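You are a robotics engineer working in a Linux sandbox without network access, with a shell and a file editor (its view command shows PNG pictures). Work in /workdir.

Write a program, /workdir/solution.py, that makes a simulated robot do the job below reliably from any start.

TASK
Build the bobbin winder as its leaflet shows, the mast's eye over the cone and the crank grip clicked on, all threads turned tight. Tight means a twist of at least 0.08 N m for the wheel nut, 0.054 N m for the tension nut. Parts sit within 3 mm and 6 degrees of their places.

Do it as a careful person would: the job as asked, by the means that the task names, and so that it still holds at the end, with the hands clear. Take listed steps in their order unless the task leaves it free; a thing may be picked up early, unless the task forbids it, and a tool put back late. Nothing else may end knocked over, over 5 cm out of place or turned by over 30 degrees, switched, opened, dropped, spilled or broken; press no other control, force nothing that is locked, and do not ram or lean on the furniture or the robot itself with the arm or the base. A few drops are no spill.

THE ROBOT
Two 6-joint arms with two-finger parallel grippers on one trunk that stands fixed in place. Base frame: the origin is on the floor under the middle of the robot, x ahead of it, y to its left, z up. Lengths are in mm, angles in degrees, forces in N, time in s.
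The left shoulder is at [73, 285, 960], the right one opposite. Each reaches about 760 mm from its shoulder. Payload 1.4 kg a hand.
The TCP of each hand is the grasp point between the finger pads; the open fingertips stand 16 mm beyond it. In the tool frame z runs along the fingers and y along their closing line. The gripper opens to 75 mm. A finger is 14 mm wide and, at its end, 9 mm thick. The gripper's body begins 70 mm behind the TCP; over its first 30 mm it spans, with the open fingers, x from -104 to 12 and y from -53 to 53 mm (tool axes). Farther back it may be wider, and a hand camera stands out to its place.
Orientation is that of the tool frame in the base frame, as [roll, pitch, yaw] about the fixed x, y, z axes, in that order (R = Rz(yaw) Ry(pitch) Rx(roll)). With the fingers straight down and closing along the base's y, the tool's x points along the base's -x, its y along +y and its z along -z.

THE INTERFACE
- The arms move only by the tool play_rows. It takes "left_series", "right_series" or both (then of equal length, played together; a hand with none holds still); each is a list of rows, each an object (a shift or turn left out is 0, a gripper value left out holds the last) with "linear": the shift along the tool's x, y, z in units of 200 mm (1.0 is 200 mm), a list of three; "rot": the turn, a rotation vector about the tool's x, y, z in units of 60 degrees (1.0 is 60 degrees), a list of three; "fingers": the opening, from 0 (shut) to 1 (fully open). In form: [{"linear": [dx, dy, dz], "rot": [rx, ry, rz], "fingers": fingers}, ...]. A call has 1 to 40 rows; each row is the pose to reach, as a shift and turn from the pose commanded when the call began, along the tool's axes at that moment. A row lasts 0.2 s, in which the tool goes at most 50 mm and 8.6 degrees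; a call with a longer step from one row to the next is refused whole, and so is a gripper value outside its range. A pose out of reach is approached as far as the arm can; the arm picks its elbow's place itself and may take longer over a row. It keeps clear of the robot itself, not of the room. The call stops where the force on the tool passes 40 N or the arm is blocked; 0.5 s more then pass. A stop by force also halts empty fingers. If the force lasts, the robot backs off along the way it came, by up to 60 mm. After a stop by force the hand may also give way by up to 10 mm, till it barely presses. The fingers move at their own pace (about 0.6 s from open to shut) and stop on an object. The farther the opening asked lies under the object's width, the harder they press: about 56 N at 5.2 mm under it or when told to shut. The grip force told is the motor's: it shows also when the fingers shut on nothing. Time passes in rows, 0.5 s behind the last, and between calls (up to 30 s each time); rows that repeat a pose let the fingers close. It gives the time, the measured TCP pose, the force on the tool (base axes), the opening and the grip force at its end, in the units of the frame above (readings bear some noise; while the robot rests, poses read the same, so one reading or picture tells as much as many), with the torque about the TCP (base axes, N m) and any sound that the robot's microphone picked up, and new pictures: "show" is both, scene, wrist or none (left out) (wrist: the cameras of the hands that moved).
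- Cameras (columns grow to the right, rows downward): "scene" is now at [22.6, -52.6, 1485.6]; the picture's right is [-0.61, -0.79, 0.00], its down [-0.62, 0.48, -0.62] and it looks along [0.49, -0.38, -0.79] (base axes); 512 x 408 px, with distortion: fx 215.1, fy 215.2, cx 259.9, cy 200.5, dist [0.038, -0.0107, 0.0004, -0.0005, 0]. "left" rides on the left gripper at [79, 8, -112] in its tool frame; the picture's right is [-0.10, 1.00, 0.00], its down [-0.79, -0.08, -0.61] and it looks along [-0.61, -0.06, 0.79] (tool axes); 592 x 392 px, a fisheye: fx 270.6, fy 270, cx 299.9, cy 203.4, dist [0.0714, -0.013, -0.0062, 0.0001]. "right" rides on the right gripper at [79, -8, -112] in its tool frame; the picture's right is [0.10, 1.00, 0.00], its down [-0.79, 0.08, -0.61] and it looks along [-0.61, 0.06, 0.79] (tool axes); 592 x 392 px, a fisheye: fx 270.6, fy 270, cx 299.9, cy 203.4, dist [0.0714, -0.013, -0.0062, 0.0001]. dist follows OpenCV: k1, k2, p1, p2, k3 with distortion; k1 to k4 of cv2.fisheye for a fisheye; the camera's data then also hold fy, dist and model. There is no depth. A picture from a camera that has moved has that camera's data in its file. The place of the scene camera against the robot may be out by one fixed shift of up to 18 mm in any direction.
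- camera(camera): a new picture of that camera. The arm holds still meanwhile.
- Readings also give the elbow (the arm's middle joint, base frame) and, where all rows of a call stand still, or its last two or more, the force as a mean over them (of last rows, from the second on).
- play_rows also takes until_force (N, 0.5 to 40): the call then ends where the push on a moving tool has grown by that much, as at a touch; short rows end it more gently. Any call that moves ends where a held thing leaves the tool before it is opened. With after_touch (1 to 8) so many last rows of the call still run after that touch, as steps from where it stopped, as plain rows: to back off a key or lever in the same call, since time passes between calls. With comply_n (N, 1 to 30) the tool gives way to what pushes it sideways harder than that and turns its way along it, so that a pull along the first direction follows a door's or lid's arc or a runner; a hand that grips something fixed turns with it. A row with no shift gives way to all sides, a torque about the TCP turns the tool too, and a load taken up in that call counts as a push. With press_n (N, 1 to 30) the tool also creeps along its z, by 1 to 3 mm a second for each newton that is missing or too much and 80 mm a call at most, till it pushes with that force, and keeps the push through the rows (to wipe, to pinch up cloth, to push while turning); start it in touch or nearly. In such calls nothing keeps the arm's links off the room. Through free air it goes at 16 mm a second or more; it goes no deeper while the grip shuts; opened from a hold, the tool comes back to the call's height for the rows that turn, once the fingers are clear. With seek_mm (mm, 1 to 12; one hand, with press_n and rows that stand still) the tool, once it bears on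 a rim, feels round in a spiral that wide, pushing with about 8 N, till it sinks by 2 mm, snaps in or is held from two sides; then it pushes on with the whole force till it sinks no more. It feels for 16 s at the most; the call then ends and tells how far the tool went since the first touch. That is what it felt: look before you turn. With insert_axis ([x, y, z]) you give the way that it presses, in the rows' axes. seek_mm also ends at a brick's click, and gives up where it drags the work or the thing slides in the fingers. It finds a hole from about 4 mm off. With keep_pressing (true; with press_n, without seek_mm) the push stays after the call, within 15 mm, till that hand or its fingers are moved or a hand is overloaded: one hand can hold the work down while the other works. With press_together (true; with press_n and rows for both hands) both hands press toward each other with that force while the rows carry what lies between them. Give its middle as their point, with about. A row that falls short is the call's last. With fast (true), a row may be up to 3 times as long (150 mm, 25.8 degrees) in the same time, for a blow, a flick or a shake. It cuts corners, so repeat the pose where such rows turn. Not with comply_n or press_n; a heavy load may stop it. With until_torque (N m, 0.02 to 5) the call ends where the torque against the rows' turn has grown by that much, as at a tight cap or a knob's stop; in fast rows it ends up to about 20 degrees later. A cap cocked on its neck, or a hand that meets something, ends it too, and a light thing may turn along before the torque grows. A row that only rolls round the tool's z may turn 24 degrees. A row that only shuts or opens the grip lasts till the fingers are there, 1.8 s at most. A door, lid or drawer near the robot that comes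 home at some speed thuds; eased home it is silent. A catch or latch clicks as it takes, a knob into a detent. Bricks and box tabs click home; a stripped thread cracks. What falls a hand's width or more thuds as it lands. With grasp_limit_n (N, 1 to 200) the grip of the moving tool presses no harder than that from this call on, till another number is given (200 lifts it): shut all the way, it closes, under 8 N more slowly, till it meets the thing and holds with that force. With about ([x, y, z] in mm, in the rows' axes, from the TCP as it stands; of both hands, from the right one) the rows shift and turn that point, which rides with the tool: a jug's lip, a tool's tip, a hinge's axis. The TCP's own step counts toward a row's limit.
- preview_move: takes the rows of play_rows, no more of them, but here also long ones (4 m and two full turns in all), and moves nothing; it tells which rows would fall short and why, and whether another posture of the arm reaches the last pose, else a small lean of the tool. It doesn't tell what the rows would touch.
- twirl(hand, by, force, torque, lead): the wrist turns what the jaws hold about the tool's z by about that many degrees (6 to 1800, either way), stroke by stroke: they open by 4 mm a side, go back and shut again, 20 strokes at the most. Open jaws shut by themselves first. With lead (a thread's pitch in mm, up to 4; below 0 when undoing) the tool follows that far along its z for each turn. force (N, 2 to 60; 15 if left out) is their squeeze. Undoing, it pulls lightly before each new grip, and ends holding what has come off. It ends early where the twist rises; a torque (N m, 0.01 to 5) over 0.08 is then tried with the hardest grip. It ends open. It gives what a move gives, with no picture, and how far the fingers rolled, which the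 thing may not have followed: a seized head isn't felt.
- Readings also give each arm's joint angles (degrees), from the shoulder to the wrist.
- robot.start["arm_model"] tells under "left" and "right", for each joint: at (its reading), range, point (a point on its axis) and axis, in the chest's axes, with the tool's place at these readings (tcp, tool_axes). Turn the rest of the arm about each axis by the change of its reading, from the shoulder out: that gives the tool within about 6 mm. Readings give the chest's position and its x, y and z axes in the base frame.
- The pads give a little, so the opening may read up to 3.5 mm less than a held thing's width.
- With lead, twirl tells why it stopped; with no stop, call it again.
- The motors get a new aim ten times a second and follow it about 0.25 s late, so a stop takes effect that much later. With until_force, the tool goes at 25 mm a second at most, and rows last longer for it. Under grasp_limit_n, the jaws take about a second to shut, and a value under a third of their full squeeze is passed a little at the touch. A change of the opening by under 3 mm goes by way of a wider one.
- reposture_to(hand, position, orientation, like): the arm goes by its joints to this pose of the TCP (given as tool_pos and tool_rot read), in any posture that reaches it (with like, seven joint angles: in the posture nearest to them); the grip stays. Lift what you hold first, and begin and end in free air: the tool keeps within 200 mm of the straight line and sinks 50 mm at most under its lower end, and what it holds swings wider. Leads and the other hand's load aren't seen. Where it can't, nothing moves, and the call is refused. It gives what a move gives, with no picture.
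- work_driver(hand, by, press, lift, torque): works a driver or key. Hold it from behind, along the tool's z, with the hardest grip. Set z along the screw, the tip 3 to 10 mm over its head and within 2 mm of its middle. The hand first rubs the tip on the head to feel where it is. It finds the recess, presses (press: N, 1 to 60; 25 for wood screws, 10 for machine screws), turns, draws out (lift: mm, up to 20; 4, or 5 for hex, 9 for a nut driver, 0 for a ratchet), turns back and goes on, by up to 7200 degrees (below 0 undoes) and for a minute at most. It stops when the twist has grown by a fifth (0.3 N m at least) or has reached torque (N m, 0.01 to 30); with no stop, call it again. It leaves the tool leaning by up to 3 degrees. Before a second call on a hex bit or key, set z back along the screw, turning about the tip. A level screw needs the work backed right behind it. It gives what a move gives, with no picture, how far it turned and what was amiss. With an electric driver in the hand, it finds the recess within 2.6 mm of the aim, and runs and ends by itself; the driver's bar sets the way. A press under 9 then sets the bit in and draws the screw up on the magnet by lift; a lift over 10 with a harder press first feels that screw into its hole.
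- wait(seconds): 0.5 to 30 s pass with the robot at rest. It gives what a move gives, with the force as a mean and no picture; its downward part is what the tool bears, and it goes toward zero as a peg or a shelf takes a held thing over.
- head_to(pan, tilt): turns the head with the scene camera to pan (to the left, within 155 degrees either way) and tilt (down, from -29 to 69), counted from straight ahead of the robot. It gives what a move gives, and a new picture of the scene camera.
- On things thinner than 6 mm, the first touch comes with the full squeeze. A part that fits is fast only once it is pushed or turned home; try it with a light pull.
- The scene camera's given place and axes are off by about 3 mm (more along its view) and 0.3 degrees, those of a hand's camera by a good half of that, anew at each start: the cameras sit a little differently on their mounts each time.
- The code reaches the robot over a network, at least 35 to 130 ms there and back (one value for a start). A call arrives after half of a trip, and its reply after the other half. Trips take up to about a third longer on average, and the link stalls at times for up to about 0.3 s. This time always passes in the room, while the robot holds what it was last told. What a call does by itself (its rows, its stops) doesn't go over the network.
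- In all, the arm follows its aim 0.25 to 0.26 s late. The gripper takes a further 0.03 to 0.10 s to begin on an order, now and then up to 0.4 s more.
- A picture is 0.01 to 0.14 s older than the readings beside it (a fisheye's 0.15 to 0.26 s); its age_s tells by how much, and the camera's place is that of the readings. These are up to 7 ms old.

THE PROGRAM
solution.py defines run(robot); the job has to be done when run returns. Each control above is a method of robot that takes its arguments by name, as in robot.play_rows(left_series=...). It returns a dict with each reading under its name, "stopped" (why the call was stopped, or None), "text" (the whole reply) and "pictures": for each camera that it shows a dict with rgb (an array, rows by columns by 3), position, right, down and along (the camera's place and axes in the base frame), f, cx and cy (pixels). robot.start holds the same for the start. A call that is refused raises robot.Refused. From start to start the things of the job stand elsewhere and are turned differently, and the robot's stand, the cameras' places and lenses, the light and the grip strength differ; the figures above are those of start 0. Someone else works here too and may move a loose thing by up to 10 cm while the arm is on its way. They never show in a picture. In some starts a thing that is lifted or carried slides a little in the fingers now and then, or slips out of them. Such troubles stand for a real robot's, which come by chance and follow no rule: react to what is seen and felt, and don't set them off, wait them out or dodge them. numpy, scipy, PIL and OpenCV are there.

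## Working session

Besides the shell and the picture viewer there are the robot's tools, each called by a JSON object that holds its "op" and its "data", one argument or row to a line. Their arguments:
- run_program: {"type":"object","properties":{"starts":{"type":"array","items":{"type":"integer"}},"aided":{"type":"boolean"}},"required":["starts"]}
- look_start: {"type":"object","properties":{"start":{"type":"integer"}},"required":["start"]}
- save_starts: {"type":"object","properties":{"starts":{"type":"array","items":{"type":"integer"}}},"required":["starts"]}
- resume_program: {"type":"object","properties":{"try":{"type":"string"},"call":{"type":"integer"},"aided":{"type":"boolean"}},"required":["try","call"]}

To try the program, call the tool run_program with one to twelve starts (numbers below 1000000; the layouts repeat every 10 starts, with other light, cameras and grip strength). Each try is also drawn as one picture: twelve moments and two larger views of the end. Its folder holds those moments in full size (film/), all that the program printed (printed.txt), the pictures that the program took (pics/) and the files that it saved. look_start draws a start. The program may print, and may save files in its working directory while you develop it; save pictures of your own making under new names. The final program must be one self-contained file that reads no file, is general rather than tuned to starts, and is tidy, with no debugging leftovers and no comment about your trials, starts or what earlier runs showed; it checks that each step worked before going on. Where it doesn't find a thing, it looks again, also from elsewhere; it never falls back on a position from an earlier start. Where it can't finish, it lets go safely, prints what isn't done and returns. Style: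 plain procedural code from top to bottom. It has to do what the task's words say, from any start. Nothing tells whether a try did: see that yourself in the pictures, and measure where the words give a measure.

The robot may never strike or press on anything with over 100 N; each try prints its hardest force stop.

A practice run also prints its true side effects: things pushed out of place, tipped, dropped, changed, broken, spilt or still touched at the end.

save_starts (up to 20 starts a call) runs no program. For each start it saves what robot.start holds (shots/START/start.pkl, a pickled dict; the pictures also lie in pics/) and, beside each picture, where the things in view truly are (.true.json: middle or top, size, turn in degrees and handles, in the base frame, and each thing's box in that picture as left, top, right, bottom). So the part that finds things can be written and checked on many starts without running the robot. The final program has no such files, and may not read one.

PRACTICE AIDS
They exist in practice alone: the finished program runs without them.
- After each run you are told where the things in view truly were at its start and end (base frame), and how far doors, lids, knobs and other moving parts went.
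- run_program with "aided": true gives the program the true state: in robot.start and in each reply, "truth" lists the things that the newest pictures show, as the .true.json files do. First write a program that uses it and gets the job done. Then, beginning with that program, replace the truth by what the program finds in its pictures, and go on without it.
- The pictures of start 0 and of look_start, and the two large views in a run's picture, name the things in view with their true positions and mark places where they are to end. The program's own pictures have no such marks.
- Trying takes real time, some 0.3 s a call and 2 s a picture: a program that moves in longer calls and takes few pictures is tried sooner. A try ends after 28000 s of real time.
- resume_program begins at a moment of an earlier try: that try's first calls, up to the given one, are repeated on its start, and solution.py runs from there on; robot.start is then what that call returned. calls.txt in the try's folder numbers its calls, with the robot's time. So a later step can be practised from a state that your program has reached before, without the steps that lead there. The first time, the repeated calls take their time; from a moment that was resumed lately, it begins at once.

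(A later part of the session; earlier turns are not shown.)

```bash
cd /workdir; sed -n 1,290p src/h_handle.py
```

```text
# ------------------------------------------------------------------ making sure of a thing

HOLDERS = {"washer": "board", "disc": "board", "rod": "block"}


def recalibrate():
    calibrate()
    for thing in job.things:
        if thing.seat is not None:
            thing.T = job.base.T @ thing.seat


def find_base_again():
    """Looks for the base round its last place. If it has moved, the earlier sightings keep the old site."""
    views = []
    for distance, search in ((260, 20), (380, 110), (380, 110)):
        views.append(look_at(job.base.T[:3, 3] + PLATE * UP, distance, before=views))
        found = sight_base(views[-1], search, keep=False)
        if found.good:
            moved = step_of(inv(job.base.T) @ found.T)
            if norm(moved[2:5] * (2, 1, 1)) > 6:
                old = Record(T=job.base.T)
                for sighting in job.sightings:
                    sighting.site = old if sighting.site is job.base else sighting.site
                job.base.T = old.T @ motion(moved * (0, 0, 1, 1, 1, 0))
            remember(found, job.base)
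            return recalibrate()
    raise Trouble("the base was not found")


def find_again(thing):
    """Looks for a thing that isn't where it was: round that place first, then all over the bench."""
    last, thing.T, thing.seat = thing.T, None, None
    holder = next((t for t in job.things if t.kind == HOLDERS.get(thing.kind)), None)
    views = [] if last is None else [look_at(np.r_[last[:2, 3], TABLE], 260)]
    for more in (list, scan_bench):
        views += more()
        if views and holder:
            stood, holder.T = holder.T, None
            holder.T = holder.T if find(views, holder) else stood
        if views and find(views, thing):
            return
    raise Trouble(f"the {thing.kind} was not found")


def inspect_mast(mast, hands):
    """Settles the lying mast's pose with three pictures by one hand; tells whether it is still there."""
    last, views = mast.T, [look_at(middle_of(mast), 230, hands, skip=[mast])]
    for _ in range(2):
        views.append(look_at(middle_of(mast), 230, [views[0].hand], views, [mast]))
    guesses = polish_mast(views, mast, last) + [g for g in guesses_about(views, mast) if norm((g.T - last)[:3, 3]) < 60]
    best = max(guesses, key=lambda guess: guess.rating, default=Record(rating=0, T=last, doubt=mast.doubt))
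    mast.T, mast.doubt = best.T, best.doubt
    return best.rating > 0.72


def inspect(thing, hands=HANDS):
    """Makes sure of a loose thing's pose with a close look from above, and from another side if need be."""
    views = []
    if thing.T is not None and thing.kind == "mast":
        if inspect_mast(thing, hands):
            return
    elif thing.T is not None:
        suppose(thing, thing.T, 4)
        for _ in range(2):
            views.append(look_at(middle_of(thing), 190, hands, views, [thing]))
            if thing.kind == "wheel" and sight(views[-1], thing, 10).good:
                turn_to_crank(views, thing)
            if sight(views[-1], thing, 10).good:
                return
    find_again(thing)


def anchor(view, keep=True):
    """Corrects a picture's camera pose by the base in it; gives the base's displacement as the arm reads it, or None."""
    found = sight_base(view, keep=keep)
    if found.good:
        offset = found.T @ inv(job.base.T)
        view.T = inv(offset) @ view.T
        return offset
    return None


def set_seat(thing, T):
    thing.T, thing.seat = T, inv(job.base.T) @ T


def sight_crank(view, within):
    """Corrects how the wheel on its axle is turned; tells whether the crank pin showed."""
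    wheel = first("wheel")
    wheel.T = job.base.T @ shift(*AXLE, STEPS[1].rest) @ turn("z", heading(wheel.seat[:3, 0]))
    if not turn_to_crank([view], wheel, within):
        wheel.T = job.base.T @ wheel.seat
        return False
    set_seat(wheel, wheel.T)
    return True


def inspect_crank():
    views, wheel = [], first("wheel")
    for _ in range(3):
        views.append(look_at(middle_of(wheel) + 10 * UP, 190, HANDS, views, [wheel]))
        if anchor(views[-1]) is not None and sight_crank(views[-1], 180):
            return
    raise Trouble("the crank pin was not found")


def held_doubt(part, hand):
    """How a part may shift in the fingers; how far it is from the camera hardly shows, and is kept."""
    ray = unit(part.grasped[:3, 3] - mount(hand)[:3, 3])
    moves = np.array([(0, 0, 0, *1.5 * np.cross(ray, (0, 1, 0))), (0, 0, 0, *0.25 * ray), (0, 0, 0, 0, 1, 0),
                      (0.5, 0, 0, 0, 0, 0), (0, 1, 0, 0, 0, 0), (0, 0, 0.5, 0, 0, 0)])
    steps = step_of(inv(part.grasped) @ shift(0, 0, PAD) @ motion(moves) @ shift(0, 0, -PAD) @ part.grasped)
    spin = np.diag([0, 0, 2.0 * (part.kind in ("mast", "wheel")), 0, 0, 0]) ** 2
    return steps.T @ steps + spin + 1e-4 * np.eye(6), shift(*moves[0, 3:])


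def sight_held(view, part, touching=False):
    """Corrects the pose of a part in the hand, which may have slid or turned there on the way."""
    if not has_hold(view.hand):
        raise Trouble(f"the {part.kind} has left the hand")
    T, (doubt, across) = view.T @ inv(mount(view.hand)), held_doubt(part, view.hand)
    cover, pads = others(part, T[:3, 3]), T @ shift(0, 0, PAD)
    fits = [fit(view, part.shape, T @ start @ part.grasped, doubt, 0, cover) for start in (np.eye(4), across, inv(across))]
    found = fits[np.argmax([f.score for f in fits] + np.array([0.04, 0, 0]))]
    if found.score < 0.8 * part.clearness and not touching:
        slips = [(down, angle) for down in (0, 3, 6, 10) for angle in (0, -10, 10, -22, 22)]
        fits = [fit(view, part.shape, shift(0, 0, -down) @ pads @ turn("y", angle) @ inv(pads) @ T @ part.grasped, 6 * doubt, 0, cover)
                for down, angle in slips]
        again = fits[np.argmax([f.score for f in fits] - abs(np.array(slips)) @ (0.003, 0.003))]
        if again.score > max(found.score + 0.15, 0.5):
            part.slid += norm(((inv(T) @ again.T) - part.grasped)[:3, 3])
            found, part.grasped = again, inv(T) @ again.T
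    part.in_hand = inv(T) @ found.T
    return found


# ------------------------------------------------------------------ taking and laying down

def squeezed(part, before, grasp):
    """A part's pose in the hand once the pads have closed: in their middle, and square to them."""
    pad = apply(grasp, (0, 0, PAD))
    axis = before[:3, :3] @ (UP if norm(pad[:2]) < 5 else np.r_[MAST_EYE, 0])
    square = shift(0, 0, PAD) @ aligned(axis, axis * (1, 0, 1)) @ shift(0, 0, -PAD)
    return square @ shift(0, -apply(before, pad)[1], 0) @ before


def pick(hand, part, grasp, lift=True):
    """Takes a part in this grasp, and lifts it."""
    arm, width = job.arms[hand], GRIPS[part.kind][0]
    travel(hand, backed_off(tools_for(part, part.T, grasp)), width + MARGIN)
    touch = over_floor(part.T @ grasp, part)[0] > 1
    for search in (8, 4, 3, 3):
        found = fit_thing(look(hand), part, search)
        if not found.good and search > 4 and part.seat is None:
            raise Trouble(f"the {part.kind} isn't where it was")
        part.T = found.T if found.good else part.T
        target = tools_for(part, part.T, grasp)
        if norm((tool(hand) - shift(0, 0, 4 * touch) @ target)[:3, 3] * (1, 1, 1 - 0.6 * touch)) < 1.6:
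            break
        arrive(hand, shift(0, 0, 4 * touch) @ target)
    if touch:
        land(hand, target, PAD * UP, 2)
        relax(hand)
    before = inv(tool(hand)) @ part.T
    grip(hand, 0)
    if not (has_hold(hand) and 0.6 * width - 2 < arm.width < 1.3 * width + 7):
        raise Trouble(f"the fingers missed the {part.kind}")
    part.in_hand = part.grasped = squeezed(part, before, grasp)
    arm.holds, part.clearness, part.slid = part, 0.6, 0.0
    if lift:
        part.seat = None
        slide(hand, shift(0, 0, LIFT) @ tool(hand), 8)
        part.clearness = sight_held(look(hand), part).score


def let_go(hand):
    """Opens the hand where it is and draws it away."""
    arm = job.arms[hand]
    relax(hand)
    if arm.holds:
        arm.holds.T = where(arm.holds)
    grip(hand, arm.width + MARGIN)
    arm.holds = None
    ways = np.array([backed_off(tool(hand)), tool(hand) @ shift(0, 0, -30), shift(0, 0, 35) @ tool(hand)])
    slide(hand, ways[np.argmax(np.minimum(gaps_at(hand, ways, arm.width, obstacles(hand)).min(-1), 1))], 10)


def lay_down(hand, part, T):
    """Lays the held part on the table in the pose T."""
    travel(hand, shift(0, 0, 25) @ T @ inv(part.in_hand))
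    sight_held(look(hand), part)
    slide(hand, shift(0, 0, 6) @ T @ inv(part.in_hand), 6)
    land(hand, T @ inv(part.in_hand), PAD * UP, 2)
    let_go(hand)
    suppose(part, T, 3)


def put_away(hand):
    """Lays the held part on a free place."""
    part = job.arms[hand].holds
    places = free_places(part, 60)
    costs = rate_putting(hand, part, inv(part.in_hand)[None], places)[0]
    if costs.min() > HOPELESS:
        raise Trouble(f"there is no place for the {part.kind}")
    lay_down(hand, part, places.poses[np.argmin(costs)])


def move_aside(part, plan):
    pick(plan.hand, part, plan.grasp)
    lay_down(plan.hand, part, plan.to)


def fetch(part, step):
    """Takes the part in a grasp that suits its step. What hinders is laid aside, and so is the part if it needs another grasp."""
    for _ in range(5):
        if part.seat is None:
            nearest = rate_carrying(part, part.T, goal_of(step, part))[0] if part.T is not None else None
            inspect(part, [nearest.hand] if nearest and nearest.cost < HOPELESS else HANDS)
        else:
            suppose(part, part.T, 2, 0.5, 1)
        hinders = hindrance(part)
        if hinders:
            inspect(hinders)
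            detour = plan_detour(hinders, None)
            if detour:
                move_aside(hinders, detour)
                continue
        goal = goal_of(step, part)
        plan = rate_carrying(part, part.T, goal)[0]
        detour = plan_detour(part, goal) if plan.cost > 40 and part.seat is None else None
        if detour and detour.cost + detour.onward + 10 < plan.cost:
            move_aside(part, detour)
        elif plan.cost < HOPELESS:
            pick(plan.hand, part, plan.grasp, part.seat is None or part.kind == "mast")
            return plan.hand
        else:
            break
    raise Trouble(f"no hand can bring the {part.kind} to its place")


# ------------------------------------------------------------------ fitting a part on

def plan_work(hand, part, step, attempt):
    """Chooses how the held part is turned on its way in, differently at each attempt, and how far a nut is turned in a stroke."""
    goal = goal_of(step, part)
    costs = rate_putting(hand, part, inv(part.in_hand)[None], goal)[0]
    best = np.argmin((with_stroke(costs) if step.twist else costs) + job.rng.uniform(0, 6 * attempt, len(costs)))
    if costs[best] > HOPELESS:
        raise Trouble(f"the {part.kind} can't be brought to its place in this grasp")
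    stroke = 10.0 * max(np.argmin(np.r_[costs[best - np.arange(1, 17)] < costs[best] + 25, False]), 4) if step.twist else 0.0
    T = where(part) if part.seat is not None and not step.twist else goal.poses[best]
    return Record(hand=hand, part=part, step=step, yaw=heading((inv(job.base.T) @ T)[:3, 0]), stroke=stroke, offset=None,
                  mouth=mouth_of(step), seat=step.rest - step.mouth, clear=20.0 if step.host == "wheel" else 14.0)


def mouth_of(step):
    return pose(job.base.T[:3, :3], apply(first(step.host).T, (*step.at, step.mouth)))


def foot_of(work):
    """The place of the held part's foot, from the mouth."""
    return apply(inv(work.mouth), where(work.part)[:3, 3])


def tool_over(work, place, turned=0.0):
    """The tool's pose with the held part's foot at this place, and turned clockwise by so many degrees."""
    return work.mouth @ pose(place=place) @ turn("z", work.yaw - turned) @ inv(work.part.in_hand)


def measure(work, touching=False):
    """Corrects the mouth, and the part's pose in the hand, by a new picture; gives the foot's place."""
    view, host = look(work.hand), first(work.step.host)
    offset = anchor(view, keep=not touching)
    if offset is None and work.offset is None:
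        raise Trouble("the base isn't where it was")
    if offset is None:
        view.T = inv(work.offset) @ view.T
    else:
        work.offset = offset
    if host.kind == "wheel" and foot_of(work)[2] > 12:
        sight_crank(view, 40)
    if host.kind == "rod":
        found = fit(view, host.shape, job.base.T @ shift(*HOLE, STEPS[11].rest), (1, 1, 0.1, 0.4, 0.4, 0.3), 0, others(host, host.T[:3, 3]))
        if found.score > 0.42 and found.count > 15:
            set_seat(host, found.T)
    sight_held(view, work.part, touching)
    work.mouth = work.offset @ mouth_of(work.step)
```

```bash
cd /workdir; sed -n 291,569p src/h_handle.py
```

```text
    return foot_of(work)


def bear_down(work, newtons):
    push_down(work.hand, work.part.in_hand[:3, 3], newtons)


def rub(work, middle, radius, newtons=2.5):
    """Presses the part down and rubs its foot to and fro through this middle, in all directions."""
    beat = np.arange(1, 40)[:, None] * np.pi / 3
    angle = beat / 13 + job.rng.uniform(0, np.pi)
    way = np.hstack([np.cos(angle), np.sin(angle), 0 * angle]) * (beat < beat[-1])
    twist = 5 * np.sin(beat[:, 0] * 4 / 13) * (work.part.kind == "mast")
    tools = pose(place=radius * np.sin(beat) * way) @ tool_over(work, (*middle[:2], foot_of(work)[2]), twist)
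    force_through(work.hand, loaded(work.hand, tools, work.part.in_hand[:3, 3], newtons * (0.2 * np.cos(beat - 0.5) * way - UP)))


def withdraw(work):
    """Lifts the part off the mouth, gently. If it doesn't come, it counts as mounted."""
    relax(work.hand)
    foot = foot_of(work)
    for height in np.linspace(foot[2], work.clear, int((work.clear - foot[2]) / 9) + 2)[1:]:
        press(work.hand, tool_over(work, (*foot[:2], height), turned_by(work)), 3)
        if foot_of(work)[2] < height - 11:
            set_seat(work.part, inv(work.offset) @ where(work.part))
            raise Trouble(f"the {work.part.kind} is stuck")
    work.part.seat = None


def has_entered(work):
    if -3.5 < foot_of(work)[2] < -2:
        bear_down(work, 4)
    return foot_of(work)[2] < -3.5 and norm(foot_of(work)[:2]) < 6.5


def lower(work):
    """Lowers the entered part bit by bit; where it snags, it is pressed harder and rubbed. Tells whether it got to its seat."""
    cone, snags = work.part.kind == "cone", 0
    middle, slack = foot_of(work) * (0.5, 0.5, 0) * (not cone), 1.8 - min(GRIPS[work.part.kind][1][0], 0)
    for _ in range(30):
        before = foot_of(work)[2]
        if before - work.seat > 3:
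            press(work.hand, tool_over(work, middle + max(before - 9, work.seat - 1) * UP), 3)
            if cone and before - work.seat < 50:
                middle = np.clip(middle - 0.6 * measure(work, True), -4, 4) * (1, 1, 0)
            if before - foot_of(work)[2] > 3:
                continue
        bear_down(work, (5 if before - work.seat < 5 else 3) + 2 * snags)
        if measure(work, True)[2] - work.seat < slack + 0.5 * snags:
            return True
        if before - foot_of(work)[2] < 2:
            snags += 1
            if snags > 4:
                break
            rub(work, middle * (snags % 2 == 0), 1.5 + 0.5 * snags, 2 + 0.5 * snags)
    return False


def has_clicked():
    return [sound for sound in job.heard if sound in ("heard: snap", "heard: pop")][-1:] == ["heard: snap"]


def click_on(work):
    """Presses the crank grip until it clicks; the wheel may have turned along."""
    for newtons in (4, 8, 14, 22):
        bear_down(work, newtons)
        if has_clicked():
            foot, wheel = measure(work, True), first("wheel")
            set_seat(wheel, wheel.T @ turn("z", heading(apply(inv(wheel.T) @ mouth_of(work.step), foot))))
            return True
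    return False


def goes_home(work):
    """Whether the part that is pressed on the mouth has entered, and could then be brought to its seat."""
    return has_entered(work) and (click_on if work.part.kind == "crank grip" else lower)(work)


def turned_by(work):
    """How far the hand has turned clockwise from the start of its stroke."""
    return wrap(work.yaw - heading((inv(work.mouth) @ where(work.part))[:3, 0]) - 80) + 80


def swing(work, place, to, sink=0.0, newtons=0.0, **options):
    """Turns the hand about the nut's axis to this point of its stroke; meanwhile it sinks and presses."""
    share = np.linspace(0, 1, int(abs(to - turned_by(work)) / 7.4) + 2)[1:]
    tools = tool_over(work, place - sink * share[:, None] * UP, to + (turned_by(work) - to) * (1 - share))
    return force_through(work.hand, loaded(work.hand, tools, work.part.in_hand[:3, 3], -newtons * UP), **options)


def catches(work, middle):
    """Turns the nut that is pressed on the thread by a stroke, and tries with a light pull whether it has caught."""
    rub(work, middle, 1.0)
    swing(work, np.r_[middle[:2], foot_of(work)[2]], work.stroke, newtons=2.5)
    relax(work.hand)
    before = measure(work, True)
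    press(work.hand, shift(0, 0, 9) @ tool(work.hand))
    return measure(work, True)[2] - before[2] < 2.5


def tighten(work):
    """Turns the nut that has caught, stroke by stroke, until the twist rises early in a stroke that follows a stop."""
    hand, nut, stopped = work.hand, work.part, False
    relax(hand)
    place = foot_of(work) * (0.5, 0.5, 1)
    for _ in range(int(4500 / work.stroke)):
        set_seat(nut, mouth_of(work.step) @ shift(0, 0, place[2]))
        grip(hand, GRIPS[nut.kind][0] + 10)
        swing(work, place, 0)
        grip(hand, 0, 14)
        if job.arms[hand].width < 0.7 * GRIPS[nut.kind][0]:
            break
        reply = swing(work, place, work.stroke, work.stroke / 360, until_torque=work.step.twist + 0.05)
        if reply["stopped"] and stopped and turned_by(work) < 60 and measure(work, True)[2] - work.seat < 3:
            return
        stopped, place[2] = bool(reply["stopped"]), max(place[2] - turned_by(work) / 360, work.seat - 0.5)
    raise Trouble(f"the {nut.kind} didn't get tight")


def likeliest(errors, belief):
    """The middle of the densest cluster of weighted errors."""
    near = np.exp(-0.5 * np.sum((errors[:300, None, :2] - errors[:, :2]) ** 2, -1) / 0.7 ** 2) * belief
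    weights = near[np.argmax(near.sum(1))]
    return weights @ errors / weights.sum()


def put_on(work):
    """Brings the held part into the step's mouth, rubbing it over the rim where it doesn't drop in, and on to its seat.

    A picture hardly tells how far along the camera's ray the part lies. The height of a touch does, and each miss
    rules some errors out.
    """
    hand, part, step = work.hand, work.part, work.step
    if part.seat is not None:
        measure(work, True)
        if step.twist:
            return tighten(work)
        if goes_home(work):
            return None
        withdraw(work)
    travel(hand, tool_over(work, (step.top - step.mouth + work.clear) * UP))
    foot = measure(work)
    ray = unit(foot - apply(inv(work.mouth), (tool(hand) @ mount(hand))[:3, 3]))
    spread = (2.0 if part.kind == "mast" else 1.2) + 0.3 * part.slid
    errors = 0.35 * job.rng.standard_t(3, (2000, 3)) + spread * job.rng.standard_t(3, (2000, 1)) * ray
    belief, error, job.heard = np.ones(len(errors)), np.zeros(3), []
    follow(hand, way_down(hand, tool_over(work, 5 * UP), 7))
    drift = np.clip(0.5 * measure(work), -1.5, 1.5) * (1, 1, 0)
    for attempt in range(8):
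        land(hand, tool_over(work, -error - drift), part.in_hand[:3, 3], 2.5)
        if not step.twist and goes_home(work):
            return None
        foot = measure(work, True)
        drift = np.clip(drift + 0.4 * (foot + error), -2.5, 2.5) * (1, 1, 0)
        belief = belief * (np.exp(-0.5 * ((foot + errors)[:, 2] - 0.1) ** 2 / 0.7 ** 2) + 0.1)
        error = likeliest(errors, belief)
        if step.twist and norm((foot + error)[:2]) < 2 and catches(work, -error - 0.5 * drift):
            return tighten(work)
        for radius in (2, 2.7) if not step.twist and foot[2] > -5 else ():
            rub(work, -error - 0.5 * drift, radius + 0.2 * attempt)
            if goes_home(work):
                return None
        belief = belief * (1 - 0.6 * np.exp(-0.5 * np.sum((errors - error)[:, :2] ** 2, 1) / (0.6 if step.twist else 1.0) ** 2))
        error = likeliest(errors, belief)
        withdraw(work)
        slide(hand, tool_over(work, work.clear * UP), 14)
        measure(work)
        follow(hand, way_down(hand, tool_over(work, 5 * UP - error - drift), 7))
    withdraw(work)
    raise Trouble(f"the {part.kind} didn't go on")


def is_seated(work):
    """Looks from up to three sides whether the part that was let go sits in its place; if not, notes where it is."""
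    part, step, views, scores = work.part, work.step, [look(work.hand)], 0
    rises = np.arange(0, 2 - work.seat, 3.0)
    doubt = (1, 1, 1.5, 2, 2, 1) if part.kind == "cone" else (1, 1, 1.5, 0.6, 0.6, 1)
    for count in (1, 2, 3):
        anchor(views[-1])
        set_seat(part, mouth_of(step) @ shift(0, 0, work.seat) @ turn("z", work.yaw))
        cover = others(part, part.T[:3, 3])
        fits = [fit(views[-1], part.shape, part.T @ shift(0, 0, rise), doubt, 0, cover) for rise in rises]
        scores = scores + np.array([found.score * (found.count > 15) for found in fits])
        if scores[0] > 0.42 * count and scores[0] > scores.max() - 0.12 * count and norm((fits[0].T - part.T)[:3, 3]) < 2.5:
            set_seat(part, fits[0].T)
            return True
        if count < 3:
            views.append(look_at(middle_of(part), 200, HANDS, views, [part]))
    if scores.max() > 3 * 0.42:
        set_seat(part, fits[np.argmax(scores)].T)
        return False
    seat = part.T
    try:
        find_again(part)
    except Trouble:
        set_seat(part, seat)
    return part.seat is not None


def eye_is_over_cone(mast):
    """Looks which way the mounted mast's arm points, and notes it."""
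    views, scores = [], 0
    poses = job.base.T @ shift(*SOCKET, STEPS[-1].rest) @ turn("z", np.arange(0, 360, 90))
    for _ in range(2):
        views.append(look_at(apply(mast.T, (0, 0, MAST_TOP - 30)), 210, HANDS, views, [mast]))
        anchor(views[-1])
        scores = scores + np.array([fit(views[-1], mast.shape[2:], T, (1, 1, 4, 1, 1, 2), 5).score for T in poses])
    best = np.argmax(scores + 0.3 * (np.sum(poses[:, :3, 0] * mast.T[:3, 0], 1) > 0.7))
    set_seat(mast, poses[best])
    mast.wrong_yaws += [90 * best] if best else []
    return best == 0


def fit_on(part, step, attempt):
    """One attempt at a step of the leaflet; tells whether the part then sits in its place."""
    hand = next((hand for hand in HANDS if job.arms[hand].holds is part), None)
    if step.host == "wheel" and not hand:
        inspect_crank()
    work = plan_work(hand or fetch(part, step), part, step, attempt)
    put_on(work)
    set_seat(part, mouth_of(step) @ shift(0, 0, work.seat) @ turn("z", work.yaw))
    let_go(work.hand)
    if step.kind == "crank grip" and has_clicked():
        return True
    seated = is_seated(work) and step.kind != "crank grip"
    recalibrate()
    return seated and (step.kind != "mast" or eye_is_over_cone(part))


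def recover(keep=None):
    """Gets both hands clear after trouble, and free of any part but keep."""
    for hand, arm in job.arms.items():
        part = arm.holds
        try:
            if part and part.seat is None and not has_hold(hand):
                part.T, arm.holds = where(part), None
            elif part and part.seat is None:
                relax(hand)
                slide(hand, shift(0, 0, 25) @ tool(hand), 8)
                if part is not keep and part.kind != "rod":
                    put_away(hand)
            elif not is_parked(hand):
                let_go(hand)
        except Trouble as trouble:
            print(f"The {hand} hand didn't get clear: {trouble}")


def do_step(step):
    part = next(thing for thing in job.things if thing.kind == step.kind and not thing.done)
    for attempt in range(8):
        try:
            if attempt:
                find_base_again()
            part.done = fit_on(part, step, attempt)
            if part.done:
                return
        except Trouble as trouble:
            print(f"Trying the {step.kind} again: {trouble}")
            recover(part if attempt % 2 == 0 else None)
    raise Trouble(f"the {step.kind} could not be fitted")


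def run(robot):
    to_do = list(STEPS)
    try:
        wake(robot)
        find_parts(survey_room())
        job.unknown = []
        while to_do:
            do_step(to_do[0])
            to_do.pop(0)
    except Trouble as trouble:
        print(f"Not done ({trouble}):", ", ".join(step.kind for step in to_do))
        recover()
    for hand in HANDS:
        try:
            park(hand)
        except Trouble as trouble:
            print(f"The {hand} hand isn't parked: {trouble}")
```

```bash
cd /workdir; cat src/d_see.py
```

```text
# ------------------------------------------------------------------ pictures

# Ridges of the +y finger that show in its hand's camera, from the pad outward.
FINGER_BACK = np.array([(5.9, 2.7, 14.7), (7.75, 6.4, -14.3), (8.4, 14.5, -35.3)])
FINGER_FRONT = np.array([(-6.4, 0, 14.7), (-17.1, 0, 2.7), (-34.6, 0, -24.3)])


def camera_pose(picture):
    left, _, right = np.linalg.svd(np.column_stack([picture["right"], picture["down"], picture["along"]]))
    return pose(left @ right, picture["position"])


def project(view, points):
    """Pixels of points that are given in the camera's frame."""
    lens, k = view.lens, view.lens["dist"]
    x, y, z = np.moveaxis(points, -1, 0)
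    r = np.hypot(x, y) + 1e-9
    if lens["model"] == "fisheye":
        angle = np.minimum(np.arctan2(r, z), 1.5)
        scale = angle * np.polyval([*k[::-1], 1], angle ** 2) / r
        x, y = x * scale, y * scale
    else:
        x, y = x / np.maximum(z, r / 1.8), y / np.maximum(z, r / 1.8)
        q = x * x + y * y
        scale = np.polyval([k[4], k[1], k[0], 1], q)
        x, y = x * scale + 2 * k[2] * x * y + k[3] * (q + 2 * x * x), y * scale + k[2] * (q + 2 * y * y) + 2 * k[3] * x * y
    return np.stack([x * lens["f"] + lens["cx"], y * lens["fy"] + lens["cy"]], -1)


def pixels(view, points):
    return project(view, apply(inv(view.T), points))


def rays(view, uv):
    """Directions in the base frame of these pixels."""
    lens = view.lens
    matrix = np.array([[lens["f"], 0, lens["cx"]], [0, lens["fy"], lens["cy"]], [0, 0, 1]])
    undistort = cv2.fisheye.undistortPoints if lens["model"] == "fisheye" else cv2.undistortPoints
    xy = undistort(np.array(uv, float).reshape(-1, 1, 2), matrix, np.array(lens["dist"], float))[:, 0]
    return unit(np.column_stack([xy, np.ones(len(xy))])) @ view.T[:3, :3].T


def at_height(view, uv, z):
    along = rays(view, uv)
    return view.T[:3, 3] + along * ((z - view.T[2, 3]) / np.minimum(along[:, 2:], -0.02))


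def sample(image, uv, smooth=cv2.INTER_LINEAR):
    """The image's values at these pixels; zero outside it."""
    flat = np.reshape(uv, (-1, 2)).astype(np.float32)
    padded = np.resize(flat, (len(flat) // 1024 + 1, 1024, 2))
    values = cv2.remap(image, padded, None, smooth).reshape(-1, *image.shape[2:])
    return values[:len(flat)].reshape(np.shape(uv)[:-1] + image.shape[2:])


def shown(view, uv):
    return sample(view.open, uv, cv2.INTER_NEAREST) > 0


def mount(hand, fault=None):
    """The camera's pose in the tool frame."""
    arm = job.arms[hand]
    return arm.mount @ motion((arm.fault if fault is None else fault)[..., 6:12])


def eye_of(view, fault=None):
    return tool_at(view.hand, view.q + bend(view.hand, view.q, view.play, fault), fault) @ mount(view.hand, fault)


def view_of(picture, hand=None):
    """A picture with its camera's pose and a mask of the pixels that the hand leaves open."""
    lens = {key: picture[key] for key in ("f", "fy", "cx", "cy", "dist", "model")}
    view = Record(rgb=picture["rgb"], lens=lens, hand=hand, T=camera_pose(picture), maps={})
    logs = cv2.GaussianBlur(np.log(view.rgb.astype(np.float32) + 20), (0, 0), 0.9)
    view.slopes = cv2.Sobel(logs, -1, 1, 0) / 8, cv2.Sobel(logs, -1, 0, 1) / 8
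    view.open = np.zeros(view.rgb.shape[:2], np.uint8)
    view.open[3:-3, 3:-3] = 1
    if hand:
        arm = job.arms[hand]
        view.q, view.play, view.width = arm.q, arm.play, arm.width
        view.T = eye_of(view)
        rows, columns = np.indices(view.open.shape)
        view.open[np.hypot(columns - lens["cx"], rows - lens["cy"]) > 300] = 0
        hidden = np.zeros_like(view.open)
        hidden[272:, 125:475] = 1
        outline = np.vstack([[(6, 0, 15)], FINGER_BACK, [(8, 23, -48), (8, 26, -66), (-20, 20, -75), (-60, 0, -62)], FINGER_FRONT[::-1]])
        for side in (1, -1):
            finger = (outline + [0, arm.width / 2, 0]) * [1, side, 1]
            cv2.fillPoly(hidden, [project(view, apply(inv(mount(hand)), finger)).round().astype(np.int32)], 1)
        view.open[cv2.dilate(hidden, np.ones((5, 5), np.uint8)) > 0] = 0
    return view


def look(hand):
    return view_of(job.robot.camera(camera=hand)["pictures"][hand], hand)


# ------------------------------------------------------------------ outlines

def circuit(s, gap):
    """Centres and outward directions of points round a solid."""
    a, b = s.half
    count = max(4, int(np.pi / 2 * s.r.max() / gap)) if s.r.max() > 1 else 1
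    corners = np.array([(a, b), (-a, b), (-a, -b), (a, -b), (a, b)])
    centres, angles = [], []
    for k in range(4):
        straight = int(np.ceil(norm(corners[k + 1] - corners[k]) / gap))
        share = np.r_[np.zeros(count), (np.arange(straight) + 0.5) / max(straight, 1)]
        centres.append(corners[k] + share[:, None] * (corners[k + 1] - corners[k]))
        angles.append((k + np.r_[(np.arange(count) + 0.5) / count, np.ones(straight)]) * np.pi / 2)
    centres, angles = np.vstack(centres), np.concatenate(angles)
    return np.column_stack([centres, 0 * angles]), np.column_stack([np.cos(angles), np.sin(angles), 0 * angles])


def solid_edges(s, eye, gap):
    """Rows of place, tangent, outward direction and weight (1 for the outline, 0.5 for a ridge)."""
    eye = apply(inv(s.T), eye)
    centres, out = circuit(s, gap)
    r, z = np.r_[s.bore, s.r, s.bore, s.bore], np.r_[s.z[0], s.z, s.z[-1], s.z[0]]
    dr, dz = np.diff(r), np.diff(z)
    length = np.hypot(dr, dz) + 1e-9
    nr, nz = dz / length, -dr / length
    facing = nr[:, None] * (np.sum((eye - centres) * out, 1) - r[:-1, None]) + nz[:, None] * (eye[2] - z[:-1, None])
    rows = []
    for i in range(1, len(r) - (1 if s.bore else 2)):
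        below, above = facing[i - 1] > 0, facing[i] > 0
        if dr[i - 1] * dz[i] - dz[i - 1] * dr[i] > 0:
            sharp = nr[i - 1] * nr[i] + nz[i - 1] * nz[i] < 0.75
            rows.append(np.column_stack([centres + r[i] * out + z[i] * UP, np.cross(UP, out),
                                         unit((nr[i - 1] + nr[i]) * out + (nz[i - 1] + nz[i]) * UP),
                                         np.where(below != above, 1, 0.5)])[(below != above) | (below & sharp)])
    corner = abs(out[:, :2]).min(1) > 1e-6
    for i in np.flatnonzero(dz[:len(r) - 3] > 1.5):
        before, after = np.roll(facing[i], 1), np.roll(facing[i], -1)
        lines = [(out[k], centres[k], 0.5) for k in np.flatnonzero(corner & (before > 0) & (after > 0) & (r[i] < 1))]
        for k in np.flatnonzero((facing[i] > 0) != (after > 0)):
            share, j = facing[i, k] / (facing[i, k] - after[k]), (k + 1) % len(out)
            lines.append((unit(out[k] + share * (out[j] - out[k])), centres[k if corner[k] else j], 1))
        for side, centre, weight in lines:
            count = int(length[i] / gap) + 1
            along = (np.arange(count)[:, None] + 0.5) / count
            rest = np.r_[unit(dr[i] * side + dz[i] * UP), nr[i] * side + nz[i] * UP, weight]
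            rows.append(np.column_stack([centre + (r[i] + along * dr[i]) * side + (z[i] + along * dz[i]) * UP, np.tile(rest, (count, 1))]))
    E = np.vstack(rows)
    return np.column_stack([apply(s.T, E[:, :3]), E[:, 3:6] @ s.T[:3, :3].T, E[:, 6:9] @ s.T[:3, :3].T, E[:, 9]])


def hides(s, points, eye, grow=0.0):
    """Which points the solid hides from the eye."""
    back = inv(s.T)
    points = apply(back, points)
    way = apply(back, eye) - points
    way[abs(way) < 1e-6] = 1e-6
    wide = s.half + s.r.max() + grow
    a, b = (np.r_[-wide, s.z[0] - grow] - points) / way, (np.r_[wide, s.z[-1] + grow] - points) / way
    enter, leave = np.maximum(np.minimum(a, b).max(1), 0), np.minimum(np.maximum(a, b).min(1), 1)
    hit = leave > enter
    if hit.any():
        share = enter[hit, None] + (leave - enter)[hit, None] * (np.arange(24) + 0.5) / 24
        inside = points[hit, None] + share[..., None] * way[hit, None]
        radius = norm(np.maximum(abs(inside[..., :2]) - s.half, 0), axis=-1)
        hit[hit] = ((radius < np.interp(inside[..., 2], s.z, s.r) + grow) & (radius >= s.bore - grow)).any(1)
    return hit


def outline(view, shape, T, cover=()):
    """The edges of a shape at T that neither it nor the solids in cover hide, in the shape's frame."""
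    eye = apply(inv(T), view.T[:3, 3])
    gap = np.clip(norm(eye) / 130, 1, 3)
    E = np.vstack([solid_edges(s, eye, gap * (2.5 if s.half.max() > 20 else 1)) for s in shape])
    for s in shape:
        E = E[~hides(s, E[:, :3] + 0.3 * E[:, 6:9] + 0.3 * unit(eye - E[:, :3]), eye)]
    for s in cover:
        E = E[~hides(s, apply(T, E[:, :3] + 2.5 * unit(eye - E[:, :3])), view.T[:3, 3], 0.8)]
    return E


def in_picture(view, E, T):
    """Pixels and outward normals of edge points."""
    seen = inv(view.T) @ T
    uv, ahead, outside = project(view, apply(seen, E[:, :3] + 0.1 * np.array([0 * E[:, :3], E[:, 3:6], E[:, 6:9]])))
    normal = unit(ahead - uv)[:, ::-1] * [1, -1]
    return uv, normal * np.where(np.sum(normal * (outside - uv), 1) < 0, -1, 1)[:, None]


def nearest_edges(image, uv, normal, reach):
    """Distance along each normal to the likeliest edge in the picture, and that edge's contrast."""
    offsets = np.arange(-reach - 1, reach + 1.01, 0.5)
    colours = sample(image, uv[:, None] + offsets[:, None] * normal[:, None], cv2.INTER_CUBIC)
    slope = norm(colours[:, 2:] - colours[:, :-2], axis=2)
    contrast = (slope / (colours[:, 1:-1].mean(2) + 25))[:, 1:-1]
    contrast = contrast * ((slope[:, 1:-1] >= slope[:, :-2]) & (slope[:, 1:-1] > slope[:, 2:]))
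    best = np.argmax(np.clip(contrast, 0, 0.15) ** 0.5 * np.exp(-0.5 * (offsets[2:-2] / (0.6 * reach)) ** 2), 1)
    i = np.arange(len(uv))
    a, b, c = slope[i, best], slope[i, best + 1], slope[i, best + 2]
    return offsets[best + 2] + 0.25 * np.clip((a - c) / np.minimum(a - 2 * b + c, -1e-6), -1, 1), contrast[i, best]


def fit_edges(view, edges_at, T, spread, reaches, expected=None):
    """Fits edges to the picture from the pose T on. spread is the doubt about the expected pose.

    Gives the pose, what the picture tells about it (info), the share of edges that were met
    (score) and their number.
    """
    image, expected, grown = view.rgb.astype(np.float32), T if expected is None else expected, 0.0
    prior = np.zeros((7, 7))
    prior[:6, :6], prior[6, 6] = inv(spread) if np.ndim(spread) == 2 else np.diag(1 / np.square(spread)), 1 / 0.3 ** 2
    for reach in reaches:
        E, uv, normal = edges_at(T)
        if len(E) < 8:
            return Record(T=expected, info=np.zeros((6, 6)), score=0.0, count=0, view=view)
        offset, contrast = nearest_edges(image, uv, normal, reach)
        offset = offset - grown
        met = np.clip(contrast / 0.06, 0, 1) ** 2 / (1 + (offset / (0.3 * reach + 0.2)) ** 2) ** 2
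        moved = project(view, apply(inv(view.T) @ T, E[:, :3] + 0.05 * np.eye(3)[:, None]))
        slopes = np.sum((moved - uv) * normal, -1).T / 0.05
        J = np.column_stack([np.radians(np.cross(E[:, :3], slopes)), slopes, np.ones(len(E))])
        weight = met * E[:, 9] / (0.45 * reach) ** 2
        info = J.T @ (J * weight[:, None])
        step = np.linalg.solve(info + prior, J.T @ (weight * offset) - prior @ np.r_[step_of(inv(expected) @ T), grown])
        T, grown = T @ motion(step[:6]), grown + step[6]
    info = info[:6, :6] - np.outer(info[6, :6], info[6, :6]) / (info[6, 6] + prior[6, 6])
    return Record(T=T, info=info, score=np.average(met, weights=E[:, 9]), count=len(E), view=view)


def visible_edges(view, shape, T, cover):
    E = outline(view, shape, T, cover)
    uv, normal = in_picture(view, E, T)
    keep = shown(view, uv)
    return E[keep], uv[keep], normal[keep]


def edge_strength(view, uv, normal):
    across = sample(view.slopes[0], uv) * normal[..., :1] + sample(view.slopes[1], uv) * normal[..., 1:]
    return np.minimum(norm(across, axis=-1), 0.1)


def fit(view, shape, T, spread, search=0.0, cover=(), guesses=(np.eye(4),)):
    """Fits a shape that is expected at T. Each guess about it is first shifted by up to search mm on the level."""
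    starts, distance = [(0, T)], norm(T[:3, 3] - view.T[:3, 3])
    if search:
        grid = np.arange(0, search + 0.1, distance / 200)
        grid = np.r_[-grid[:0:-1], grid]
        shifts = np.stack(np.meshgrid(grid, grid, [0]), -1).reshape(-1, 3)
        for start in T @ np.array(guesses):
            E, _, normal = visible_edges(view, shape, start, cover)
            some = slice(None, None, len(E) // 110 + 1)
            if len(E) > 8:
                places = pixels(view, apply(start, E[some, :3]) + shifts[:, None])
                scores = (edge_strength(view, places, normal[some]) * shown(view, places)) @ E[some, 9] / E[some, 9].sum()
                scores *= 1 - 0.2 * (norm(shifts, axis=1) / search) ** 2
                for _ in range(max(3 // len(guesses), 1)):
                    best = shifts[np.argmax(scores)]
                    starts.append((scores.max(), shift(*best) @ start))
                    scores[norm(shifts - best, axis=1) < distance / 70] = 0
    reaches = (7, 5, 4, 3, 3, 2, 2) if len(guesses) > 1 else (4, 3, 3, 2, 2)
    starts.sort(key=lambda start: -start[0])
    return max((fit_edges(view, lambda at: visible_edges(view, shape, at, cover), start, spread, reaches, T)
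                for rating, start in starts[:4] if rating >= 0.8 * starts[0][0]), key=lambda found: found.score)


def fit_fingers(view):
    rows = []
    for ridge, out in ((FINGER_BACK, (0, 1, 0)), (FINGER_FRONT, (-1, -1, 0))):
        for a, b in zip(ridge, ridge[1:]):
            points = a + np.linspace(0.08, 0.92, 12)[:, None] * (b - a) + [0, view.width / 2, 0]
            rows.append(np.column_stack([points, np.tile(np.r_[unit(b - a), out, 1], (12, 1))]))
    E = np.vstack(rows)
    E = np.vstack([E, E * [1, -1, 1, 1, -1, 1, 1, -1, 1, 1]])
    return fit_edges(view, lambda at: (E, *in_picture(view, E, at)), view.T @ inv(mount(view.hand)),
                     (0.3, 0.3, 0.3, 2, 2, 2), (8, 6, 4, 3, 2, 2))


# ------------------------------------------------------------------ calibration

def remember(found, site=None):
    """Keeps a fit for the calibration: of a thing that stands at this site, or of the hand's own fingers."""
    view = found.view
    doubt = np.array([0.15, 0.15, 0.15, 0.6, 0.6, 0.6] if site else [0.1, 0.1, 0.1, 0.5, 0.5, 0.5])
    weight = found.info - found.info @ np.linalg.solve(found.info + np.diag(doubt ** -2), found.info)
    job.sightings.append(Record(hand=view.hand, q=view.q, play=view.play, seen=inv(view.T) @ found.T,
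                                weight=weight, site=site, slopes=None))


def sighting_miss(s, fault):
    if s.site is None:
        return step_of(mount(s.hand, fault) @ s.seen)
    return step_of(inv(s.site.T) @ eye_of(s, fault) @ s.seen)


def calibrate():
    """Adjusts both arms' faults, and the sites, to all sightings."""
    sites, size = list({id(s.site): s.site for s in job.sightings if s.site}.values()), len(USUAL_FAULT)
    column = {id(site): 2 * size + 3 * i for i, site in enumerate(sites)}
    prior = np.r_[np.tile(FAULT_SPREAD, 2), np.full(3 * len(sites), 30.0)] ** -2
    for _ in range(3):
        info = np.diag(prior)
        pull = prior * np.concatenate([USUAL_FAULT - job.arms[hand].fault for hand in HANDS] + [np.zeros(3 * len(sites))])
        for s in job.sightings:
            fault = job.arms[s.hand].fault
            miss = sighting_miss(s, fault)
            if s.slopes is None:
                s.slopes = (sighting_miss(s, fault + 0.01 * np.eye(size)) - miss).T / 0.01
            J, used = s.slopes, size * HANDS.index(s.hand) + np.arange(size)
            if s.site:
                J, used = np.column_stack([J, -np.eye(6)[:, 2:5]]), np.r_[used, column[id(s.site)] + np.arange(3)]
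            weight = s.weight / (1 + miss @ s.weight @ miss / 20)
            info[np.ix_(used, used)] += J.T @ weight @ J
            pull[used] -= J.T @ weight @ miss
        step = np.linalg.solve(info, pull)
        for i, hand in enumerate(HANDS):
            job.arms[hand].fault = job.arms[hand].fault + step[size * i:size * (i + 1)]
        for site in sites:
            site.T = site.T @ motion(np.r_[0, 0, step[column[id(site)]:][:3], 0])
```

```bash
cd /workdir; cat src/e_room.py
```

```text
# ------------------------------------------------------------------ the room

LEAFLET_WIDTH, LEAFLET_LEAN = 416.0, 20.0
LEAFLET = [solid([(0.1, 0), (0.1, 312)], at=turn("y", LEAFLET_LEAN) @ shift(1.5, 0, 0), half=(1.5, LEAFLET_WIDTH / 2))]
TRUNK = [(box((-250, -400, 800), (165, 400, 855)), 8.0)] + [
    (solid([(55, -110), (55, 40)], at=shift(*shoulder(hand))), 8.0) for hand in HANDS]


def flat_map(view, frame, xs, ys):
    """The picture laid on a grid in the frame's xy plane, as log colours; NaN where it shows nothing."""
    x, y = np.meshgrid(xs, ys, indexing="ij")
    uv = pixels(view, apply(frame, np.stack([x, y, 0 * x], -1)))
    return np.where(shown(view, uv)[..., None], np.log(sample(view.rgb, uv).astype(np.float32) + 10), np.nan)


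def band(grey, rows, columns):
    """For each cell, the mean over a rectangle that is given relative to it."""
    mean = cv2.blur(grey, (columns[1] - columns[0], rows[1] - rows[0]))
    return np.roll(mean, (-(rows[0] + rows[1]) // 2, -(columns[0] + columns[1]) // 2), (0, 1))


def best_place(view, centre, yaws, reach, rate, z=0.0):
    """The level pose round centre that rate likes best; rate gets a grey map with cells of 4 mm."""
    grid, best = np.arange(-reach - 300, reach + 300, 4.0), (-np.inf, None)
    for yaw in yaws:
        frame = shift(centre[0], centre[1], TABLE) @ turn("z", yaw)
        grey = flat_map(view, frame @ shift(0, 0, z), grid, grid).mean(2)
        scores = rate(np.nan_to_num(grey, nan=np.nanmedian(grey)).astype(np.float32))[75:-75, 75:-75]
        i, j = np.unravel_index(np.argmax(scores), scores.shape)
        if scores[i, j] > best[0]:
            best = scores[i, j], frame @ shift(grid[i + 75], grid[j + 75], 0)
    return best


def rate_base(grey):
    """A dark, even plate of 260 x 100 mm with something lighter on all sides."""
    inside = np.maximum.reduce([band(grey, (a, a + 15), (-10, 10)) for a in (-30, -15, 0, 15)])
    sides = [band(grey, (a, a + 28), c) for a in (-28, 0) for c in ((-19, -15), (15, 19))]
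    sides += [band(grey, r, (-10, 10)) for r in ((-39, -35), (35, 39))]
    steps = np.minimum(np.array(sides) - inside, 0.5)
    return steps.mean(0) + steps.min(0)


def rate_leaflet(grey):
    """The light foot of the leaflet, with the darker table before it."""
    steps = [band(grey, (0, 3), (c, c + 26)) - band(grey, (-3, 0), (c, c + 26)) for c in range(-52, 52, 26)]
    return np.minimum(steps, 0.7).mean(0)


def centre_leaflet(view, leaflet):
    """Shifts the leaflet along its foot to where its two sides show."""
    ys, half = np.arange(-340, 340, 2.0), int(LEAFLET_WIDTH / 4)
    grey = flat_map(view, leaflet @ turn("y", LEAFLET_LEAN - 90), np.arange(10, 150, 4.0), ys).mean(2)
    rise = np.clip(np.nan_to_num(grey[:, 4:] - grey[:, :-4]), -0.5, 0.5).sum(0)
    return leaflet @ shift(0, ys[half + 2:][np.argmax(rise[:-2 * half] - rise[2 * half:])], 0)


def find_tape(view):
    """The bench's frame: on the rightmost yellow tape, with x along it and away from the robot."""
    ys, found = np.arange(-700, 500, 3.0), []
    for yaw in np.arange(-85, 85, 1.0):
        r, g, b = np.moveaxis(flat_map(view, turn("z", yaw) @ shift(0, 0, TABLE), np.arange(200, 900, 8.0), ys), 2, 0)
        yellow = np.nan_to_num(g - b - abs(r - g))
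        ridge = np.clip(yellow - np.maximum(np.roll(yellow, 5, 1), np.roll(yellow, -5, 1)), -0.02, 0.25).mean(0)
        found += [(score, yaw, y) for score, y in zip(np.convolve(ridge, [0.25, 0.5, 0.25], "same"), ys) if score > 0.02]
    score, yaw, y = max(found, default=(0, 0, 0))
    score, yaw, y = max([f for f in found if f[0] > 0.6 * score and f[2] < y - 300] or [(score, yaw, y)])
    return score, turn("z", yaw) @ shift(0, y, TABLE)


def find_bench(view):
    """The poses of the bench (level with the leaflet's foot), the leaflet and the base, or None."""
    tape_score, bench = find_tape(view)
    yaw = heading(bench[:3, 0])
    leaflet_score, leaflet = max((best_place(view, apply(bench, (x, -250, 0)), yaw + np.arange(-7, 8), 100, rate_leaflet)
                                  for x in (550, 700, 850)), key=lambda found: found[0])
    leaflet = centre_leaflet(view, leaflet)
    bench = bench @ shift((inv(bench) @ leaflet)[0, 3], 0, 0)
    _, base = best_place(view, apply(bench, (-170, -220, 0)), range(0, 180, 5), 140, rate_base, 15)
    base_score, base = best_place(view, base[:3, 3], heading(base[:3, 0]) + np.arange(-4, 5), 16, rate_base, 15)
    return (bench, leaflet, base) if tape_score > 0.04 and leaflet_score > 0.3 and base_score > 0.25 else None


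def find_wall(views, bench):
    """How far right of the tape the table meets the side wall."""
    ys, steps = np.arange(-650, -550, 2.0), 0
    for view in views:
        grey = flat_map(view, bench, np.arange(-380, 120, 5.0), ys).mean(2)
        steps = steps + np.clip(np.nan_to_num(np.roll(grey, 3, 1) - np.roll(grey, -3, 1)), -0.3, 0.3).sum(0)
    return -ys[4:-4][np.argmax(np.convolve(steps, np.ones(5), "same")[4:-4])]


def set_room(bench, leaflet, wall, doubt):
    """Notes the fixed obstacles, each with a padding for the doubt about its place."""
    job.bench, job.leaflet, job.wall = bench, leaflet, wall
    other_leaflet = [solid([(0.1, 0), (0.1, 312)], at=turn("y", LEAFLET_LEAN) @ shift(1.5, 380, 0), half=(1.5, 300))]
    job.room = [(box((-400, -1200, 700), (1500, 1200, TABLE)), 0.0), *TRUNK,
                (placed([box((-1500, -wall - 200, -100), (900, -wall, 900))], bench)[0], doubt),
                (placed(LEAFLET, leaflet)[0], doubt), (placed(other_leaflet, bench)[0], 22.0)]


def sight_gaps(eyes, target, slabs):
    """How narrowly the line from each eye to the target passes the obstacles."""
    share = np.linspace(0.1, 0.88, 20)[:, None]
    return clearance(eyes[..., None, :] + share * (target - eyes[..., None, :]), np.zeros(20), slabs, 15.0).min(-1)


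def viewpoints(hand, target, distances):
    """Free tool poses from which the hand's camera shows the target above the fingers."""
    distance, tilt, yaw = (a.ravel() for a in np.meshgrid(distances, range(-30, 50, 10), range(-60, 61, 15)))
    middle = apply(job.arms[hand].mount, unit(np.array([0, -0.38, 1])) * distance[:, None])
    tools = shift(*target) @ pointing(heading(target - shoulder(hand)) + yaw, tilt) @ pose(place=-middle)
    tools = tools[gaps_at(hand, tools, 75, obstacles(hand, parked=True), load_of(hand)).min(-1) > 25]
    return tools[sight_gaps((tools @ mount(hand))[:, :3, 3], target, slabs_of(TRUNK)) > 0] if len(tools) else tools


def rate_views(hand, target, distance, before=(), skip=()):
    """Viewpoints and their costs: best from this distance, steeply, and not as in the pictures before."""
    tools = viewpoints(hand, target, distance * np.array([1, 1.2, 1.5, 1.9]))
    if not len(tools):
        return tools, np.zeros(0)
    eyes = (tools @ mount(hand))[:, :3, 3]
    away = unit(eyes - target)
    cost = norm(eyes - target, axis=1) / distance + 1.2 * (1 - away[:, 2]) + (joints_for(hand, tools)[:, 5] / 130) ** 2
    cost += np.maximum(10 - sight_gaps(eyes, target, obstacles(skip=skip, room=False)), 0) / 8
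    for view in before:
        cost += np.maximum(0.7 - norm(away - unit(view.T[:3, 3] - target), axis=1), 0) * 2
    return tools, cost


def look_at(target, distance, hands=HANDS, before=(), skip=()):
    """A picture of the target from the hand that sees it best."""
    options = [(c + 0.15 * is_parked(hand), hand, T) for hand in hands for T, c in zip(*rate_views(hand, target, distance, before, skip))]
    if not options:
        raise Trouble("no hand can look at that place")
    _, hand, T = min(options, key=lambda option: option[0])
    travel(hand, T, None if job.arms[hand].holds else 75)
    return look(hand)


def scan_bench():
    """Pictures that cover the bench between the leaflet, the wall and the other kit."""
    targets = [apply(job.bench, (x, y, 10)) for y, xs in zip(np.linspace(30, 110 - job.wall, 3), [(-130, -320), (-320, -130), (-70, -300)])
               for x in xs]
    return [look_at(target, 270) for target in targets]


def others(thing, near, reach=260):
    """The solids of the other things round a place."""
    return [s for t in job.things if t is not thing and t.T is not None and norm(where(t)[:2, 3] - near[:2]) < reach
            for s in placed(t.shape, where(t))]


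def sight_base(view, search=0.0, keep=True):
    """Fits the base in a picture, widening the search as needed, and keeps a good fit for the calibration."""
    base, cover = job.base, others(job.base, job.base.T[:3, 3])
    found = fit(view, base.shape, base.T, (0.6, 0.6, 0.6, 3, 3, 2), 0, cover)
    if search > 0 or found.score < 0.55:
        guesses = ([np.eye(4)] if not search else turn("z", np.arange(-24, 25, 3)) if search > 60 else
                   [turn("z", a) @ shift(0, 0, z) for a in (-6, -3, 0, 3, 6) for z in (-12, 0, 12)])
        again = fit(view, base.shape, base.T, (3, 3, 4, 30, 30, 12), search or 8, cover if search < 60 else (), guesses)
        found = again if again.score > found.score + 0.02 else found
    found.good = found.score > 0.5 and found.count > 70
    if found.good and keep:
        remember(found, base)
    return found


def where(thing):
    for hand, arm in job.arms.items():
        if arm.holds is thing:
            return tool(hand) @ thing.in_hand
    return thing.T


def calibrate_arm(hand):
    """Looks at the base from several sides; gives the pictures."""
    spots, views, been = viewpoints(hand, job.base.T[:3, 3], (230, 300, 380, 470)), [], []
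    if not len(spots):
        return views
    distance = norm(spots[:, :3, 3] - job.base.T[:3, 3], axis=1)
    joints = joints_for(hand, spots)
    been.append(np.argmin(abs(distance - 220) + 3 * abs(joints[:, 5]) + abs(lean(spots) - 170)))
    for _ in range(5):
        been.append(np.argmax(norm(joints[:, None] - joints[been], axis=2).min(1) - 0.15 * distance))
    for spot in spots[been[:1] + sorted(been[1:], key=lambda i: joints[i, 5])]:
        travel(hand, spot, 75)
        view = look(hand)
        fingers = fit_fingers(view)
        if fingers.score > 0.45:
            remember(fingers)
        known = sum(s.hand == hand and s.site is job.base for s in job.sightings)
        if not any(s.site for s in job.sightings):
            job.base.T = max((job.base.T @ turn("z", a) for a in (0, 180)),
                             key=lambda T: fit(view, job.base.shape, T, (3, 3, 4, 30, 30, 10), 45).score)
        sight_base(view, 45 if known < 2 else 20)
        calibrate()
        views.append(view)
    return views


def new_thing(kind, T=None):
    thing = Record(kind=kind, shape=SHAPES[kind], T=T, doubt=None, seat=None, done=False, wrong_yaws=[])
    job.things.append(thing)
    return thing


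def wake(robot):
    """Takes over the robot's start readings and draws both arms back."""
    vars(job).clear()
    vars(job).update(robot=robot, things=[], sightings=[], heard=[], room=TRUNK, unknown=[], rng=np.random.default_rng(0), arms={
        hand: Record(q=None, aim=None, play=0.0, fault=USUAL_FAULT, holds=None) for hand in HANDS})
    note_readings(robot.start)
    for hand, arm in job.arms.items():
        arm.mount = inv(arm.aim) @ camera_pose(robot.start["pictures"][hand])
    for hand in HANDS:
        take_over(hand, robot.start)
    for hand in HANDS:
        slide(hand, parking(hand), 25)


def survey_room():
    """Finds the bench and the base with the head camera, then calibrates both arms on the base."""
    first = job.robot.start["head pan, tilt"][0]
    for pan, tilt in ((first, 55), (first - 20, 50), (first + 20, 50), (0, 45)):
        scene = view_of(call("head_to", pan=pan, tilt=tilt)["pictures"]["scene"])
        found = find_bench(scene)
        if found:
            break
    else:
        raise Trouble("the bench and the winder's base were not found")
    bench, leaflet, base = found
    wall = find_wall([scene], bench)
    set_room(bench, leaflet, wall, 25.0)
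    job.base, views = new_thing("base", base), []
    job.unknown = [(placed([box((-430, -wall, 0), (0, 150, 80))], bench)[0], 0.0)]
    for hand in sorted(HANDS, key=lambda h: norm(shoulder(h) - base[:3, 3])):
        views += calibrate_arm(hand)[:1]
    for view in scan_bench():
        sight_base(view, 20)
        views.append(view)
    calibrate()
    for view in views:
        view.T = eye_of(view)
    offset = shift(*(job.base.T - base)[:3, 3])
    set_room(offset @ bench, offset @ leaflet, find_wall(views, offset @ bench), 7.0)
    return views
```

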